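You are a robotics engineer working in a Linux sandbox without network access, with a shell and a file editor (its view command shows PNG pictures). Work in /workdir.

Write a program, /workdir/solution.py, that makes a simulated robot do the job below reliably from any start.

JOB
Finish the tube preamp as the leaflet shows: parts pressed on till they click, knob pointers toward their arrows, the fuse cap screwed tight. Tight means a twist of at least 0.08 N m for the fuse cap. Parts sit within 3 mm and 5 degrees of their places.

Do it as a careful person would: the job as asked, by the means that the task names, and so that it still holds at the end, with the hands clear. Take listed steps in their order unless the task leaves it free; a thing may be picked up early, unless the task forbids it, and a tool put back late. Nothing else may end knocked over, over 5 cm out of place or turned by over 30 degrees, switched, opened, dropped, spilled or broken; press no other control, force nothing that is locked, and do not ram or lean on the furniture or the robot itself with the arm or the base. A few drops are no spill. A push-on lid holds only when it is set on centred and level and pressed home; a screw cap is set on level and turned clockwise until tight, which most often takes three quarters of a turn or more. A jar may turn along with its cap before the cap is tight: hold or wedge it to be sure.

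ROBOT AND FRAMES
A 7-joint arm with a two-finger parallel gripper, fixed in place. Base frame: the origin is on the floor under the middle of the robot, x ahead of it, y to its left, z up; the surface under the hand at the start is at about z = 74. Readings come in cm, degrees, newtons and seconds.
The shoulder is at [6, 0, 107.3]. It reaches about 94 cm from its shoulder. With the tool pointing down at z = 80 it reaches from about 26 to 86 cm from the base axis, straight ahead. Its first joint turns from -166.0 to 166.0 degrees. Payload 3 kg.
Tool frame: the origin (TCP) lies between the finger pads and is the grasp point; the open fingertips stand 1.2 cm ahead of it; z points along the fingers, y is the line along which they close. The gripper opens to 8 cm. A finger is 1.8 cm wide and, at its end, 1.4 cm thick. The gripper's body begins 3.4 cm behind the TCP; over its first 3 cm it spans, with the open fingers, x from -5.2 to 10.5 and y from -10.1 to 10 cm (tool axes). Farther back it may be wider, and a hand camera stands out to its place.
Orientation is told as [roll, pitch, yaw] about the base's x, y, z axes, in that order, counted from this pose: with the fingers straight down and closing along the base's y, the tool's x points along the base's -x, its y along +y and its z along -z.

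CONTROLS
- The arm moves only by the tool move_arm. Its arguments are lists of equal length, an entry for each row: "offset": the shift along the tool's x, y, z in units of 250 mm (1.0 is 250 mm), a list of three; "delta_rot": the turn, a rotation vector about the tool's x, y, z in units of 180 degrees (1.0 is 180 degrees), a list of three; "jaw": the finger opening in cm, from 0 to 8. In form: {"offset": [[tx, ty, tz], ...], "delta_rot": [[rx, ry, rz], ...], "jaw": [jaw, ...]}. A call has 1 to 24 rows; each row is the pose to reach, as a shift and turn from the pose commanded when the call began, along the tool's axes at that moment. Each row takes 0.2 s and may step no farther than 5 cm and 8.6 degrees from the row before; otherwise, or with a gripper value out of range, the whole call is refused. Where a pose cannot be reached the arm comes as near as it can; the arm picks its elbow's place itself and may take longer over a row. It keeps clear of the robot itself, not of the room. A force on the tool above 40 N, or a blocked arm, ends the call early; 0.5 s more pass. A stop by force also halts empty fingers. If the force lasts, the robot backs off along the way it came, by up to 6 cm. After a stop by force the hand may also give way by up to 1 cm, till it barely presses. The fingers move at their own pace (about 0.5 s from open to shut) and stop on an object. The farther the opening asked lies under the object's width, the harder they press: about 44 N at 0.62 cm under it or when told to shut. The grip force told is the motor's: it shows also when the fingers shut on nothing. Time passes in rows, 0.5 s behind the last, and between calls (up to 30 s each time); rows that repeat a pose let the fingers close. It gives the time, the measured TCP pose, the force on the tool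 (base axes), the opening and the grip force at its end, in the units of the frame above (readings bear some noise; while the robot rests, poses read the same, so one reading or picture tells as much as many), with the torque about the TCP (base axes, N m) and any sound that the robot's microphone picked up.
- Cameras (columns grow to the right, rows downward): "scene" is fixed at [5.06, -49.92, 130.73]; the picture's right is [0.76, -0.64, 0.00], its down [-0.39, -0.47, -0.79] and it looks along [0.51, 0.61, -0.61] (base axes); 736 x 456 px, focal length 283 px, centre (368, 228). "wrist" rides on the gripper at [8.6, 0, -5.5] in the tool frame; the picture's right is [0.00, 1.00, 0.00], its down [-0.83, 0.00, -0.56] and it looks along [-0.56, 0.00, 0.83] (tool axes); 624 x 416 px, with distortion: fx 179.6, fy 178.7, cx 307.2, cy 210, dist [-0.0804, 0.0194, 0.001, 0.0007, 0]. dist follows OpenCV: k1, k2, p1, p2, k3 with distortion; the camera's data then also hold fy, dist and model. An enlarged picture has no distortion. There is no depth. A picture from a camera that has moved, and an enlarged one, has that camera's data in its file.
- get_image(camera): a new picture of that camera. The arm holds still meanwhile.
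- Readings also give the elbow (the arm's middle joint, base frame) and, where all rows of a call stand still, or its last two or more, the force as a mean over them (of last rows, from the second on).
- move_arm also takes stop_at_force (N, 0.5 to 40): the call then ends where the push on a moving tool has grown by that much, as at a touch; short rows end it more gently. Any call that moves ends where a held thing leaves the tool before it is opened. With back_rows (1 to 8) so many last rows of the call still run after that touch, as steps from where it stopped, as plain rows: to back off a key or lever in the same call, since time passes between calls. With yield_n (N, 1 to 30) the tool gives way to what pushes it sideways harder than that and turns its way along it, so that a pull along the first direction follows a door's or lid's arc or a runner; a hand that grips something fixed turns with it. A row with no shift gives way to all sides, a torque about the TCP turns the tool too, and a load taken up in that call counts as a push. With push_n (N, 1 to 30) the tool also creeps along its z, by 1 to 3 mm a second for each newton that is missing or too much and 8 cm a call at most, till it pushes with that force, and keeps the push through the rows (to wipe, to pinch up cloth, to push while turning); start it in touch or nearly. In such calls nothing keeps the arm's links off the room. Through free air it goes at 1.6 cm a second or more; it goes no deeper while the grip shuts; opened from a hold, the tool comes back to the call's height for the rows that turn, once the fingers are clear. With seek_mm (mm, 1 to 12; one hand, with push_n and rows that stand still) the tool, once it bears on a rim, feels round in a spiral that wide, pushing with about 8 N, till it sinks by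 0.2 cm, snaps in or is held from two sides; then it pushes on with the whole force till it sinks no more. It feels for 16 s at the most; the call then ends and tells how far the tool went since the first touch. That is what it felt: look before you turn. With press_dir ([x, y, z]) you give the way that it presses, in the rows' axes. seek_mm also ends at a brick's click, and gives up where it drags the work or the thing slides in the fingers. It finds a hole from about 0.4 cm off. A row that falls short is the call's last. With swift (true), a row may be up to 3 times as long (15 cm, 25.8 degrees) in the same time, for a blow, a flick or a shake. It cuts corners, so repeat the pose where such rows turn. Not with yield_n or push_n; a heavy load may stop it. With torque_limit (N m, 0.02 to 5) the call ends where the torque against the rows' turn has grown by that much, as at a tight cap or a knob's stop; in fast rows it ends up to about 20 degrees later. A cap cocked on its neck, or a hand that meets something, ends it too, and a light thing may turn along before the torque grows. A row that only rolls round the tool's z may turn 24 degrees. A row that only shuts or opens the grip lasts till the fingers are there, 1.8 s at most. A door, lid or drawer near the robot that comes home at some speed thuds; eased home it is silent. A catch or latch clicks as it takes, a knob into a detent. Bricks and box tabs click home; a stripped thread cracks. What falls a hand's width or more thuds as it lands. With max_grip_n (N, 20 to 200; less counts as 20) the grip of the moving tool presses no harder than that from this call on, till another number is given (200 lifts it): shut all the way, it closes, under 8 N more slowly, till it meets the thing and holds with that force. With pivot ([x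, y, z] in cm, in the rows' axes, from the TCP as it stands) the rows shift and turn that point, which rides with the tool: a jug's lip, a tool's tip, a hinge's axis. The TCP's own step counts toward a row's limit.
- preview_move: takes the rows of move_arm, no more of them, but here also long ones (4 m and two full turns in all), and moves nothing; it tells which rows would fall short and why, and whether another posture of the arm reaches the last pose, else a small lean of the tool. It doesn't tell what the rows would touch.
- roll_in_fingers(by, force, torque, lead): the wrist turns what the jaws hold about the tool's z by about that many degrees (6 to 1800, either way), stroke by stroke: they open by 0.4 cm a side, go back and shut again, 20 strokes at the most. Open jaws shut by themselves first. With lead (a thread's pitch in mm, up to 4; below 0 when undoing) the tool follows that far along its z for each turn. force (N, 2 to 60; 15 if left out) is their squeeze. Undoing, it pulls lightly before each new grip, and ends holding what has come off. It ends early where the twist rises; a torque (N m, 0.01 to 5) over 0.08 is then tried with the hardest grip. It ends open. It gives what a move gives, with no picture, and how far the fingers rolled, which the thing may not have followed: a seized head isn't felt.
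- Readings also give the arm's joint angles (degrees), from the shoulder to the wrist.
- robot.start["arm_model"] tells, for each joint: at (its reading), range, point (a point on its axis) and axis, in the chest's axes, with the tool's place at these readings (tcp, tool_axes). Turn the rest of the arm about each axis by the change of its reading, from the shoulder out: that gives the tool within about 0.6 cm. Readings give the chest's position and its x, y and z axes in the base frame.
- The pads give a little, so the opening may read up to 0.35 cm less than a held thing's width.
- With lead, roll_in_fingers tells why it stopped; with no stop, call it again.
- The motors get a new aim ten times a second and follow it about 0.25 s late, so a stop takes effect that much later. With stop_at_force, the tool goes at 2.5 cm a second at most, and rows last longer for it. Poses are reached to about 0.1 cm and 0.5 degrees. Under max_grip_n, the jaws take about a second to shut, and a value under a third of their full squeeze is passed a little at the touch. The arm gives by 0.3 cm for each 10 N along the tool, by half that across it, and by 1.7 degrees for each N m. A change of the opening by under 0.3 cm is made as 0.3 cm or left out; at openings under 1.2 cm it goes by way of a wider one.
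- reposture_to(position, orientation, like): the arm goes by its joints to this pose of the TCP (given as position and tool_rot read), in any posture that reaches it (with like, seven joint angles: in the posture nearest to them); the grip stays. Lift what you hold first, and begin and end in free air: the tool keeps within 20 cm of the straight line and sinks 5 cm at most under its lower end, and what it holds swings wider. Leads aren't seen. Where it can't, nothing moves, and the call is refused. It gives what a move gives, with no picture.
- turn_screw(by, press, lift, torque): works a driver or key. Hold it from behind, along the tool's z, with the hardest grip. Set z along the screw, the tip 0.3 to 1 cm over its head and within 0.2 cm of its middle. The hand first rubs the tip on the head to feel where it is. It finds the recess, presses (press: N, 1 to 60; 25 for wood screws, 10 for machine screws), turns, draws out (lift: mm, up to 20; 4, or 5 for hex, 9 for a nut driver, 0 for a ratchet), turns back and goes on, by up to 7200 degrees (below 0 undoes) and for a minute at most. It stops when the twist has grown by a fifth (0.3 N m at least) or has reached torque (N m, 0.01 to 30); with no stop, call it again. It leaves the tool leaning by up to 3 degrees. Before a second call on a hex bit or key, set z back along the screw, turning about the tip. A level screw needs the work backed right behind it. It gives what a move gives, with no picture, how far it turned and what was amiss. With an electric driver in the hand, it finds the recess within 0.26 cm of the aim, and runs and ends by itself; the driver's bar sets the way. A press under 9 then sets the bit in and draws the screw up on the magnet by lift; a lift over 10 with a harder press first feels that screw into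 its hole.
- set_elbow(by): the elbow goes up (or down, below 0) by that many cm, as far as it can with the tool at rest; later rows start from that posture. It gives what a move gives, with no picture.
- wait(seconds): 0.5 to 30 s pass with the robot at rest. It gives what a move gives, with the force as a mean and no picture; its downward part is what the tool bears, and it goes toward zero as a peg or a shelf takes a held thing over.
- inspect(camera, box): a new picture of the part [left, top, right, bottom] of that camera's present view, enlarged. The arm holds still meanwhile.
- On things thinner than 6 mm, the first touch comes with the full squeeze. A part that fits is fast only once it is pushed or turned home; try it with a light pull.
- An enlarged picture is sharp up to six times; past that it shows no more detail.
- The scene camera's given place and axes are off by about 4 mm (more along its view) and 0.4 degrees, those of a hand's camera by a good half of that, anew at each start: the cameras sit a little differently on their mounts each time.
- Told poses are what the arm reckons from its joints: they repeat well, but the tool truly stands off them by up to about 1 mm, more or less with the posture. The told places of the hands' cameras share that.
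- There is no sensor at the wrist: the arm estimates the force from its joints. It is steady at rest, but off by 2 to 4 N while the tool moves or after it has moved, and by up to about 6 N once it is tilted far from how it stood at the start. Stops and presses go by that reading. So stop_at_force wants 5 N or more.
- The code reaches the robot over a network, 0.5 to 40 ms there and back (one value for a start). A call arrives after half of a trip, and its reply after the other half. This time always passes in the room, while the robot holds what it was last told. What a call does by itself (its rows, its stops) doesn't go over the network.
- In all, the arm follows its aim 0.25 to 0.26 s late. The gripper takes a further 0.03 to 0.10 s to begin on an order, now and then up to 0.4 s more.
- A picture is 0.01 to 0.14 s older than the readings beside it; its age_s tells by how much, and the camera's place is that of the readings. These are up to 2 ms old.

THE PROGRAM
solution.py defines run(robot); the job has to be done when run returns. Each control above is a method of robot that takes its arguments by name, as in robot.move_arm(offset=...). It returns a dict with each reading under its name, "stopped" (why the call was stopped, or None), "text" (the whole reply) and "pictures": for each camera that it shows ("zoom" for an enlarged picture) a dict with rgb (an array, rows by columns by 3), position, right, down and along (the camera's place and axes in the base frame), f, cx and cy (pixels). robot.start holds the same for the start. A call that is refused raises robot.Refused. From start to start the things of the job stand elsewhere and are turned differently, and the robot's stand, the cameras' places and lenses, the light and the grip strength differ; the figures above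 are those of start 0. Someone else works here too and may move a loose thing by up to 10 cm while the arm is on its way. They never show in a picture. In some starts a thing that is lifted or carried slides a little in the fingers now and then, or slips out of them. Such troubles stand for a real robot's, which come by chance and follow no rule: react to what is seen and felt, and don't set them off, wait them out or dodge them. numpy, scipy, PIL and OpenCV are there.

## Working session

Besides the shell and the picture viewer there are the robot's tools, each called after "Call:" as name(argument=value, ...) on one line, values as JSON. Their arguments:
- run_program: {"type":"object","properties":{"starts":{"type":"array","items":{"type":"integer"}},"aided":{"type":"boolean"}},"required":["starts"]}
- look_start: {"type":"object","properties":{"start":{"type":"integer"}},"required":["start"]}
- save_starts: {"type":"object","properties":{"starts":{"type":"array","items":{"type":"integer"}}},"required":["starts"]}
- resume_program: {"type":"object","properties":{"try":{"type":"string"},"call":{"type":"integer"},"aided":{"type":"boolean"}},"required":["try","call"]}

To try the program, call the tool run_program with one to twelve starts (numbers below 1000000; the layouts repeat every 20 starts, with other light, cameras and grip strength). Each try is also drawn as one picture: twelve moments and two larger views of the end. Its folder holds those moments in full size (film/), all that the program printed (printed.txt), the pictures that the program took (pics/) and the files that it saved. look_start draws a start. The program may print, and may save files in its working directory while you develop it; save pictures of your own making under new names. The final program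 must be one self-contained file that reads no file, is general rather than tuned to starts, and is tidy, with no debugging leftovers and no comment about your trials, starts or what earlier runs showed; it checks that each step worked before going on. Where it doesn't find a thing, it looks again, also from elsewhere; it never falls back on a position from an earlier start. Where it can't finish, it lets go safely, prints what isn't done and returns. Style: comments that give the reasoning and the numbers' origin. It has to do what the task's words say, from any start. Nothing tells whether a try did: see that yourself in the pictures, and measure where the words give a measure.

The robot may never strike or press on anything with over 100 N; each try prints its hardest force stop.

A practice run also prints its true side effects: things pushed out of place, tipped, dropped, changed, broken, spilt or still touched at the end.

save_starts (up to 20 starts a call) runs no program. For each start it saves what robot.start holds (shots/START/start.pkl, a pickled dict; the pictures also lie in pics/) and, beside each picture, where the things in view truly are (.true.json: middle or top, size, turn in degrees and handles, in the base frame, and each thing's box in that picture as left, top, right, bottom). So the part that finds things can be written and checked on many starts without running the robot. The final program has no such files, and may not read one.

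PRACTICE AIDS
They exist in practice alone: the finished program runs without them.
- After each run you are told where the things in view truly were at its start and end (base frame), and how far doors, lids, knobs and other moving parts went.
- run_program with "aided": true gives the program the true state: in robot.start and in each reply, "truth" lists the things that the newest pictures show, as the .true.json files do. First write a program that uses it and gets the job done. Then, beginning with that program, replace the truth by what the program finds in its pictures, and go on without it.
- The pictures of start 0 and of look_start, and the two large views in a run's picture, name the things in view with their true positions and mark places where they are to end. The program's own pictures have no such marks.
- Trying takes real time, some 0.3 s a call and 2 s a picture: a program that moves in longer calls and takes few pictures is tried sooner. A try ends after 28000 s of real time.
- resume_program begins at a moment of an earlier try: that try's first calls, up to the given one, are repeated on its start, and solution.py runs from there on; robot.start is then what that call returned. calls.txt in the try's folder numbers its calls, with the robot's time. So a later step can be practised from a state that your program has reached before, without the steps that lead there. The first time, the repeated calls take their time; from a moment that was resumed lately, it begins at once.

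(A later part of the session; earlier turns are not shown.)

Call:
run_program(starts=[23,25,30,35,36,38], aided=true)

```text
start 23: the program ran to its end; ended at 883 s after 568 calls; force stops 0; side effects: none; picture: runs/024_start23/film.png
truly, at the start (base frame, cm): preamp chassis middle [55.7, 9.7, 78.9], turned -95.0 degrees; small tube middle [72.5, 28.9, 75.5], turned 170.0 degrees; small tube middle [63.5, 36.5, 77.8], turned -90.0 degrees; small tube middle [76.4, 23.2, 75.1], turned -101.0 degrees; tube shield middle [56.5, 29.8, 77.2], turned -90.0 degrees; tube shield middle [63.5, 29.8, 77.2], turned -90.0 degrees; tube shield middle [70.3, 29.8, 77.2], turned -89.0 degrees; large tube middle [71.6, -19.9, 78.9], turned -92.0 degrees; plug-in transformer middle [71.8, -13.3, 77.9], turned -92.0 degrees; gain knob middle [64.3, -13.1, 75.5], turned -92.0 degrees; level knob middle [57.3, -12.9, 75.5], turned -92.0 degrees; fuse cap middle [63.1, -19.6, 76.1], turned -92.0 degrees; fittings tray middle [64.2, -16.3, 74.9], turned -92.0 degrees
truly, at the end (base frame, cm): preamp chassis middle [55.7, 9.7, 78.9], turned -95.0 degrees; small tube middle [56.6, 19.6, 81.8], turned 24.0 degrees; small tube middle [55.6, 7.7, 81.8], turned 16.0 degrees; small tube middle [56.1, 13.7, 81.8], turned -46.0 degrees; tube shield middle [56.1, 13.7, 81.7], turned 10.0 degrees; tube shield middle [55.5, 7.7, 81.7], turned -35.0 degrees; tube shield middle [56.6, 19.6, 81.7], turned 70.0 degrees; large tube middle [61.1, 9.2, 83.2], turned 61.0 degrees; plug-in transformer middle [61.5, 16.2, 82.2], turned 60.0 degrees; gain knob middle [51.5, 18.6, 80.0], turned -97.0 degrees; level knob middle [50.8, 10.7, 80.0], turned -96.0 degrees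; fuse cap middle [50.8, 0.6, 80.9], turned -149.0 degrees; tube tray middle [64.0, 33.0, 74.9], turned -90.0 degrees; preamp leaflet middle [90.4, 8.5, 87.3], turned -88.0 degrees; yellow plug middle [83.7, 35.0, 75.1], turned -90.0 degrees; yellow plug middle [83.7, 39.0, 75.1], turned -90.0 degrees

start 25: the program ran to its end; ended at 1012 s after 641 calls; force stops 0; side effects: pa level is still touched; picture: runs/024_start25/film.png
truly, at the start (base frame, cm): preamp chassis middle [63.8, 17.4, 78.9], turned 32.0 degrees; small tube middle [62.7, 47.5, 75.5], turned 0.0 degrees; small tube middle [85.3, 36.3, 76.1], turned 130.0 degrees; small tube middle [70.0, 32.7, 75.0], turned -82.0 degrees; tube shield middle [66.5, 39.8, 77.2], turned -90.0 degrees; tube shield middle [73.5, 39.8, 77.2], turned -90.0 degrees; tube shield middle [80.5, 39.8, 77.2], turned -90.0 degrees; large tube middle [80.5, -9.9, 78.9], turned -91.0 degrees; plug-in transformer middle [80.6, -3.3, 77.9], turned -91.0 degrees; gain knob middle [73.1, -3.1, 75.5], turned -91.0 degrees; level knob middle [66.1, -2.9, 75.5], turned -91.0 degrees; fuse cap middle [72.0, -9.7, 76.1], turned -91.0 degrees
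truly, at the end (base frame, cm): preamp chassis middle [63.8, 17.4, 78.9], turned 32.0 degrees; small tube middle [60.3, 15.3, 81.8], turned 55.0 degrees; small tube middle [55.3, 12.2, 81.8], turned -44.0 degrees; tube shield middle [60.3, 15.3, 81.7], turned -134.0 degrees; tube shield middle [55.2, 12.2, 81.7], turned -88.0 degrees; tube shield middle [65.5, 18.4, 81.7], turned 61.0 degrees; large tube middle [60.9, 22.0, 83.2], turned 20.0 degrees; plug-in transformer middle [55.1, 18.2, 82.2], turned 17.0 degrees; gain knob middle [59.1, 8.7, 80.0], turned 28.0 degrees; level knob middle [65.7, 12.8, 81.6], turned 30.0 degrees; fuse cap middle [73.9, 19.0, 80.9], turned 106.0 degrees; fittings tray middle [73.1, -6.3, 74.9], turned -91.0 degrees; tube tray middle [74.0, 43.0, 74.9], turned -90.0 degrees; preamp leaflet middle [101.5, 19.3, 87.3], turned -89.0 degrees
the level knob did not click
**k)
  File "solution.py", line 1727, in install
    raise Trouble(f"the {kind.name} did not click")
<run_path>.Trouble: the level knob did not click

start 30: the program ran to its end; ended at 906 s after 605 calls; force stops 0; side effects: pa level is still touched; picture: runs/024_start30/film.png
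truly, at the start (base frame, cm): preamp chassis middle [61.6, 17.8, 78.9], turned 114.0 degrees; small tube middle [57.5, 49.0, 76.1], turned -59.0 degrees; small tube middle [79.5, 47.1, 75.5], turned 170.0 degrees; small tube middle [50.7, 42.1, 75.1], turned -41.0 degrees; tube shield middle [61.5, 39.8, 77.2], turned -90.0 degrees; tube shield middle [68.5, 39.8, 77.2], turned -90.0 degrees; tube shield middle [75.5, 39.8, 77.2], turned -90.0 degrees; large tube middle [76.5, -10.4, 78.9], turned -90.0 degrees; plug-in transformer middle [76.5, -3.8, 77.9], turned -90.0 degrees; gain knob middle [69.0, -3.8, 75.5], turned -90.0 degrees; level knob middle [62.0, -3.8, 75.5], turned -90.0 degrees; fuse cap middle [68.0, -10.4, 76.1], turned -90.0 degrees; tube tray middle [69.0, 43.0, 74.9], turned -90.0 degrees
truly, at the end (base frame, cm): preamp chassis middle [61.6, 17.8, 78.9], turned 114.0 degrees; small tube middle [60.8, 19.6, 81.8], turned -152.0 degrees; small tube middle [63.3, 14.2, 81.8], turned -60.0 degrees; tube shield middle [60.8, 19.6, 81.7], turned 116.0 degrees; tube shield middle [63.3, 14.2, 81.7], turned -94.0 degrees; tube shield middle [65.8, 8.7, 81.7], turned -155.0 degrees; large tube middle [56.7, 15.6, 83.2], turned -60.0 degrees; plug-in transformer middle [59.8, 9.3, 82.2], turned -90.0 degrees; gain knob middle [69.7, 12.2, 80.0], turned 114.0 degrees; level knob middle [66.2, 19.2, 81.3], turned 115.0 degrees; fuse cap middle [61.3, 28.1, 80.9], turned 12.0 degrees; tube tray middle [69.1, 43.2, 74.9], turned -89.0 degrees; fittings tray middle [69.0, -7.0, 74.9], turned -90.0 degrees; preamp leaflet middle [96.7, 18.0, 87.3], turned -89.0 degrees; yellow plug middle [88.7, 45.0, 75.1], turned -90.0 degrees; green plug middle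 [88.6, -8.0, 75.1], turned -90.0 degrees
no grip can be had on the small tube
no grip can be had on the small tube
the level knob did not click
**k)
  File "solution.py", line 1727, in install
    raise Trouble(f"the {kind.name} did not click")
<run_path>.Trouble: the level knob did not click

start 35: the program ran to its end; ended at 871 s after 582 calls; force stops 0; side effects: pa gain is still touched; picture: runs/024_start35/film.png
truly, at the start (base frame, cm): preamp chassis middle [77.3, 13.8, 78.9], turned -178.0 degrees; small tube middle [79.5, 24.1, 75.0], turned 67.0 degrees; small tube middle [78.8, 27.2, 75.0], turned -72.0 degrees; small tube middle [67.2, 23.3, 75.0], turned -104.0 degrees; tube shield middle [71.5, 34.8, 77.2], turned -90.0 degrees; tube shield middle [78.5, 34.8, 77.2], turned -90.0 degrees; tube shield middle [85.5, 34.8, 77.2], turned -90.0 degrees; large tube middle [85.9, -13.8, 78.9], turned -85.0 degrees; plug-in transformer middle [85.2, -7.2, 77.9], turned -85.0 degrees; gain knob middle [77.8, -7.9, 75.5], turned -85.0 degrees; level knob middle [70.8, -8.6, 75.5], turned -85.0 degrees; fuse cap middle [77.4, -14.6, 76.1], turned -85.0 degrees
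truly, at the end (base frame, cm): preamp chassis middle [77.3, 13.8, 78.9], turned -178.0 degrees; tube shield middle [81.3, 13.9, 81.7], turned -30.0 degrees; tube shield middle [87.3, 14.1, 81.7], turned -93.0 degrees; tube shield middle [75.3, 13.7, 81.7], turned 12.0 degrees; large tube middle [77.4, 8.4, 83.2], turned -73.0 degrees; plug-in transformer middle [84.4, 8.8, 82.2], turned -67.0 degrees; gain knob middle [85.6, 18.9, 81.0], turned -180.0 degrees; level knob middle [70.8, -8.6, 75.5], turned -85.0 degrees; fuse cap middle [67.7, 17.5, 80.9], turned -83.0 degrees; preamp leaflet middle [105.1, 14.6, 87.3], turned -87.0 degrees; tube tray middle [79.0, 38.0, 74.9], turned -90.0 degrees; yellow plug middle [98.7, 40.0, 75.1], turned -90.0 degrees; yellow plug middle [98.7, 44.0, 75.1], turned -90.0 degrees; fittings tray middle [78.1, -11.1, 74.9], turned -85.0 degrees; red plug middle [98.7, 48.0, 75.1], turned -90.0 degrees; yellow patch lead middle [108.4, 42.0, 74.8]
the gain knob did not click
 **k)
  File "solution.py", line 1727, in install
    raise Trouble(f"the {kind.name} did not click")
<run_path>.Trouble: the gain knob did not click

start 36: the program ran to its end; ended at 827 s after 558 calls; force stops 0; side effects: pa gain is still touched; picture: runs/024_start36/film.png
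truly, at the start (base frame, cm): preamp chassis middle [64.2, 3.4, 78.9], turned 92.0 degrees; small tube middle [53.0, 32.5, 75.5], turned 0.0 degrees; small tube middle [74.0, 33.9, 75.9], turned -148.0 degrees; small tube middle [74.4, 25.5, 75.8], turned 116.0 degrees; tube shield middle [56.5, 24.8, 77.2], turned -90.0 degrees; tube shield middle [63.5, 24.8, 77.2], turned -90.0 degrees; tube shield middle [70.5, 24.8, 77.2], turned -90.0 degrees; large tube middle [71.5, -25.4, 78.9], turned -90.0 degrees; plug-in transformer middle [71.5, -18.8, 77.9], turned -90.0 degrees; gain knob middle [64.0, -18.8, 75.5], turned -90.0 degrees; level knob middle [57.0, -18.8, 75.5], turned -90.0 degrees; fuse cap middle [63.0, -25.4, 76.1], turned -90.0 degrees; fittings tray middle [64.0, -22.0, 74.9], turned -90.0 degrees
truly, at the end (base frame, cm): preamp chassis middle [64.0, 3.4, 78.9], turned 92.0 degrees; small tube middle [64.1, -0.6, 81.8], turned 166.0 degrees; small tube middle [64.3, -6.6, 81.8], turned -85.0 degrees; tube shield middle [64.3, -6.6, 81.7], turned 142.0 degrees; tube shield middle [64.1, -0.6, 81.7], turned -149.0 degrees; tube shield middle [63.9, 5.4, 81.7], turned -59.0 degrees; large tube middle [58.6, 3.2, 83.2], turned -83.0 degrees; plug-in transformer middle [59.0, -3.7, 82.2], turned -83.0 degrees; gain knob middle [69.1, -4.8, 81.6], turned 91.0 degrees; level knob middle [57.0, -18.8, 75.5], turned -90.0 degrees; fuse cap middle [67.7, 13.0, 80.9], turned 173.0 degrees; fittings tray middle [64.0, -22.0, 74.9], turned -90.0 degrees; preamp leaflet middle [93.3, 2.5, 87.3], turned -89.0 degrees; tube tray middle [64.0, 28.1, 74.9], turned -91.0 degrees; yellow plug middle [83.7, 30.0, 75.1], turned -90.0 degrees; yellow plug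 middle [83.7, 34.0, 75.1], turned -90.0 degrees
the gain knob did not click
 **k)
  File "solution.py", line 1727, in install
    raise Trouble(f"the {kind.name} did not click")
<run_path>.Trouble: the gain knob did not click

start 38: the program ran to its end; ended at 916 s after 608 calls; force stops 0; side effects: pa level is still touched; picture: runs/024_start38/film.png
truly, at the start (base frame, cm): preamp chassis middle [41.0, 44.4, 78.9], turned -151.0 degrees; small tube middle [18.2, 67.1, 75.9], turned -45.0 degrees; small tube middle [34.8, 77.5, 75.5], turned -155.0 degrees; small tube middle [31.2, 70.8, 75.5], turned 120.0 degrees; tube shield middle [26.0, 61.0, 77.2], turned -45.0 degrees; tube shield middle [30.9, 66.0, 77.2], turned -45.0 degrees; tube shield middle [35.9, 70.9, 77.2], turned -45.0 degrees; large tube middle [70.7, 35.5, 78.9], turned -44.0 degrees; plug-in transformer middle [65.9, 40.1, 77.9], turned -44.0 degrees; gain knob middle [60.7, 34.7, 75.5], turned -44.0 degrees; level knob middle [55.8, 29.7, 75.5], turned -44.0 degrees; fuse cap middle [64.7, 29.4, 76.1], turned -44.0 degrees
truly, at the end (base frame, cm): preamp chassis middle [41.0, 44.3, 78.9], turned -151.0 degrees; small tube middle [44.5, 46.3, 81.8], turned 115.0 degrees; small tube middle [39.3, 43.4, 81.8], turned -90.0 degrees; tube shield middle [44.5, 46.3, 81.7], turned 0.0 degrees; tube shield middle [39.3, 43.4, 81.7], turned -90.0 degrees; tube shield middle [49.7, 49.2, 81.7], turned 150.0 degrees; large tube middle [43.7, 39.6, 83.2], turned 5.0 degrees; plug-in transformer middle [49.7, 43.2, 82.2], turned 5.0 degrees; gain knob middle [46.0, 52.9, 80.0], turned -153.0 degrees; level knob middle [38.8, 48.7, 81.4], turned -150.0 degrees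; fuse cap middle [30.8, 43.2, 80.9], turned -35.0 degrees; tube tray middle [29.0, 68.6, 74.9], turned -45.0 degrees; fittings tray middle [63.0, 32.5, 74.9], turned -44.0 degrees; preamp leaflet middle [66.2, 70.2, 87.3], turned -48.0 degrees; yellow plug middle [38.6, 86.7, 75.1], turned -45.0 degrees; red plug middle [35.8, 89.6, 75.1], turned -45.0 degrees
the level knob did not click
**k)
  File "solution.py", line 1727, in install
    raise Trouble(f"the {kind.name} did not click")
<run_path>.Trouble: the level knob did not click
```

```bash
cd /workdir; ls runs | tail -20; wc -l src/*.py
```

```text
021_start24
021_start26
021_start29
021_start30
021_start31
021_start32
021_start33
021_start35
021_start36
021_start37
021_start38
022_start22
023_start23
023_start27
024_start23
024_start25
024_start30
024_start35
024_start36
024_start38
  162 src/10_geometry.py
  191 src/20_vision.py
  215 src/30_shapes.py
  249 src/40_finding.py
  205 src/50_arm.py
  339 src/60_planning.py
  228 src/70_looking.py
  213 src/80_job.py
 1802 total
```

```bash
cd /workdir; cat src/80_job.py
```

```text
# ---------------------------------------------------------------------------------------------
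# The job
# ---------------------------------------------------------------------------------------------

STEPS = [(TRANSFORMER, INPUT), (LARGE_TUBE, V4),
         *[(kind, socket) for kind in (SMALL_TUBE, SHIELD) for socket in (V1, V2, V3)],
         (FUSE, HOLDER), (FUSE_CAP, HOLDER), (GAIN_KNOB, GAIN), (LEVEL_KNOB, LEVEL)]

GRIP_FORCE = 45  # holds against the hardest press, and does no harm to glass
LIGHT_PUSH = 9  # clear of the force reading's wander, and too little for any part to click
TIGHT = 0.12  # N m: half as much again as is asked of the cap


class Builder(Scout):
    """Takes the parts, and sets them down or installs them."""

    def take(self, part, grip):
        arm, world, kind = self.arm, self.world, part.kind
        arm.jaw = grip.opening
        taking, out = grip.taking, way_out(grip.taking)
        self.travel(shifted(taking, HOVER * out))
        # It may have been moved since it was last seen.
        views, solids = [self.look(part.middle, kind.height / 2 + 2)], world.solids(part)
        if part.upright:
            frame, sure = fit_standing(kind, part.frame, views, solids)
        else:
            frame, sure = fit_part(kind, part.frame, views, solids, spread=LOOSE / 3)
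        shift = point_of(frame, kind.middle) - part.middle
        if (sure < 0.3 or length(shift) > 0.5) and not part.confirmed:
            before, part.lost = part.middle, True
            self.find(part)
            part.confirmed = length(part.middle - before) < 0.3
            raise Trouble(f"the {kind.name} was not as it had been seen")
        if part.upright and sure >= 0.3:
            taking, part.frame = shifted(taking, shift), shifted(part.frame, shift)
        part.confirmed = False
        there = arm.feel_to(shifted(taking, 1.5 * out)) and arm.feel_to(taking)
        if there:
            arm.set_jaw(0, max_grip_n=GRIP_FORCE)
        # The pads give by up to 0.35; a crooked part reads wider.
        if not there or not -0.4 < arm.width - grip.width < 0.6:
            part.lost = True
            self.let_go(grip.opening)
            raise Trouble(f"the fingers did not get hold of the {kind.name}")
        world.held, world.grip, world.in_hand = part, grip, np.linalg.inv(grip.pose)
        if part.upright:  # the fingers have centred it along y; the rest is as it stood
            missed = (taking[:3, 3] - arm.tool[:3, 3]) @ arm.tool[:3, :3]
            world.in_hand = shifted(world.in_hand, missed * (1, 0, 1))
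        self.reference = self.measure_in_hand()
        arm.move(shifted(arm.tool, 2.5 * out), 0.5)
        self.check_hold()
        arm.move(shifted(taking, HOVER * out))
        self.check_hold()

    def let_go(self, opening):
        """Opens the fingers and draws the hand up from what they held."""
        arm = self.arm
        arm.set_jaw(opening)
        self.world.held = None
        arm.move(shifted(arm.tool, 2 * way_out(arm.tool)), 0.5)
        arm.move(shifted(arm.tool, (HOVER - 2) * way_out(arm.tool)))

    def measure_in_hand(self):
        """The held part's pose in the tool frame, as a picture shows it.

        Between flat pads it can only slide along them and swivel about their normal.
        """
        arm, world = self.arm, self.world
        kind, frame = world.held.kind, arm.tool @ world.in_hand
        view = self.look(point_of(frame, kind.middle), kind.height / 2 + 1.5)
        spread = np.array([0.3, 0.05, 0.3, 0.3, 5, 5 if kind.pointer else 0.3])
        frame, sure = fit(kind, frame, [view], spread, (0.3, *FINE_REACHES),
                          world.solids(), about=arm.tool)
        return np.linalg.inv(arm.tool) @ frame

    def follow_slide(self):
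        self.measure_in_hand()

    def holding_at(self, frame):
        """The tool's pose that has the held part at a pose."""
        return frame @ np.linalg.inv(self.world.in_hand)

    def set_down(self, part, goal):
        arm, world = self.arm, self.world
        self.travel(self.holding_at(shifted(goal, 3 * Z)))
        self.follow_slide()
        arm.feel_to(self.holding_at(shifted(goal, 0.5 * Z)))
        # Rows this short end the move within a few newtons of the touch.
        arm.move(self.holding_at(shifted(goal, -0.8 * Z)), 0.12, stop_at_force=7)
        self.check_hold()
        frame = arm.tool @ world.in_hand
        part.frame = shifted(goal, (frame - goal)[:3, 3] * (1, 1, 0))
        self.let_go(world.grip.opening + 0.6)
        part.lost = not part.upright  # it may roll

    def check_chassis(self, socket):
        """Refits the chassis round a socket; if it has been moved, it is found anew."""
        world = self.world
        world.held.frame = self.arm.tool @ world.in_hand
        view = self.look(world.seat(socket, 1)[:3, 3], 8)
        old = world.fixtures[CHASSIS]
        new, share = fit(CHASSIS, old, [view], FLAT / 5, FINE_REACHES, world.on_deck())
        return new, share

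    def install(self, part, socket, goal):
        arm, world, kind = self.arm, self.world, part.kind
        # Its foot first meets the socket, or what stands in it already.
        entry = max([kind.rim] + [other.kind.home + other.kind.height for other in world.parts
                                  if other.socket == socket]) - kind.home
        self.travel(self.holding_at(shifted(goal, max(entry + 1.5, 6) * Z)))
        self.check_chassis(socket)
        self.follow_slide()
        arm.feel_to(self.holding_at(shifted(goal, (entry + 0.6) * Z)))
        arm.settle(self.holding_at(shifted(goal, (entry + 0.5) * Z)))
        self.check_hold()
        since = len(arm.sounds)
        if not self.lower_in(goal, kind.rim - kind.home):
            arm.move(self.holding_at(shifted(goal, (entry + 2) * Z)), 0.5)
            raise Trouble(f"the {kind.name} did not go into its socket")
        if kind is FUSE_CAP:
            self.screw_tight()
        elif kind is not FUSE and not self.press_home(since):
            arm.move(self.holding_at(shifted(goal, (entry + 2) * Z)), 0.5)
            raise Trouble(f"the {kind.name} did not click")
        part.frame, part.socket = goal, socket
        self.let_go(world.grip.opening)

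    def push(self, rows, force, relief=0.0, **options):
        """Presses straight down, however the tool leans, with its aim shifted by `relief`."""
        arm = self.arm
        arm.follow(np.tile(shifted(arm.tool, relief), (rows, 1, 1)), push_n=force,
                   press_dir=(-arm.tool[2, :3]).tolist(), **options)
        self.check_hold()

    def lower_in(self, goal, depth):
        """Lowers the held part into a socket of that depth, feeling for the hole if it bears on
        the rim; returns whether it is more than half way in."""
        def height():
            return (self.arm.tool @ self.world.in_hand - goal)[2, 3]

        for _ in range(3):
            self.push(min(int(height() / 0.35) + 5, 20), LIGHT_PUSH)  # it creeps 0.35 a row
            if height() > depth / 2:
                self.push(3, LIGHT_PUSH, seek_mm=4)
            if height() < depth / 2:
                return True
        return False

    def press_home(self, since):
        """Presses ever harder till the part clicks."""
        arm = self.arm
        for force in (16, 20, 24, 27, 30):
            if arm.heard("snap", since):
                return True
            # Under load the arm strays sideways, which jams the part; it gives 0.015 for each N.
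            self.push(8, force, 0.015 * arm.force * (1, 1, 0))
        # The push ends at 30 N; each 0.1 farther adds about 3 N, short of the stop at 40.
        for _ in range(2):
            if not arm.heard("snap", since):
                arm.move(shifted(arm.tool, -0.1 * Z))
                arm.stay(3)
        return arm.heard("snap", since)

    def screw_tight(self):
        arm = self.arm
        for _ in range(6):
            arm.note(arm.robot.roll_in_fingers(by=700, force=20, torque=TIGHT, lead=1.2))
            if arm.stopped and "twist" in arm.stopped:
                return
        raise Trouble("the fuse cap did not come tight")

    def advance(self, parts, socket):
        """Makes one move toward a socket, or toward standing up, with the handiest of the parts."""
        world = self.world
        for part in parts:
            if part.lost:
                self.find(part)

        def handiness(part):
            return part.upright, clearance(world.solids(part)[1:], part.middle[None] + Z, 9)

        for part in sorted(parts, key=handiness, reverse=True):
            if move := self.planner.next_move(part, socket):
                self.take(move.part, move.grip)
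                if move.socket:
                    return self.install(move.part, move.socket, move.goal)
                return self.set_down(move.part, move.goal)
        raise Trouble(f"no grip can be had on the {parts[0].kind.name}")

    def work(self):
        world = self.world
        self.survey()
        # The tubes that lie about are stood up first, while nothing tall is on the chassis.
        for _ in range(20):
            lying = [part for part in world.loose(SMALL_TUBE) if part.lost or not part.upright]
            if lying:
                self.attempt(lying, None)
        for kind, socket in STEPS:
            for _ in range(6):
                if not any(part.kind is kind and part.socket == socket for part in world.parts):
                    self.attempt(world.loose(kind), socket)

    def attempt(self, parts, socket):
        try:
            self.advance(parts, socket)
        except Trouble as trouble:
            print(trouble)
            if self.world.held:
                raise


def run(robot):
    Builder(robot).work()
```

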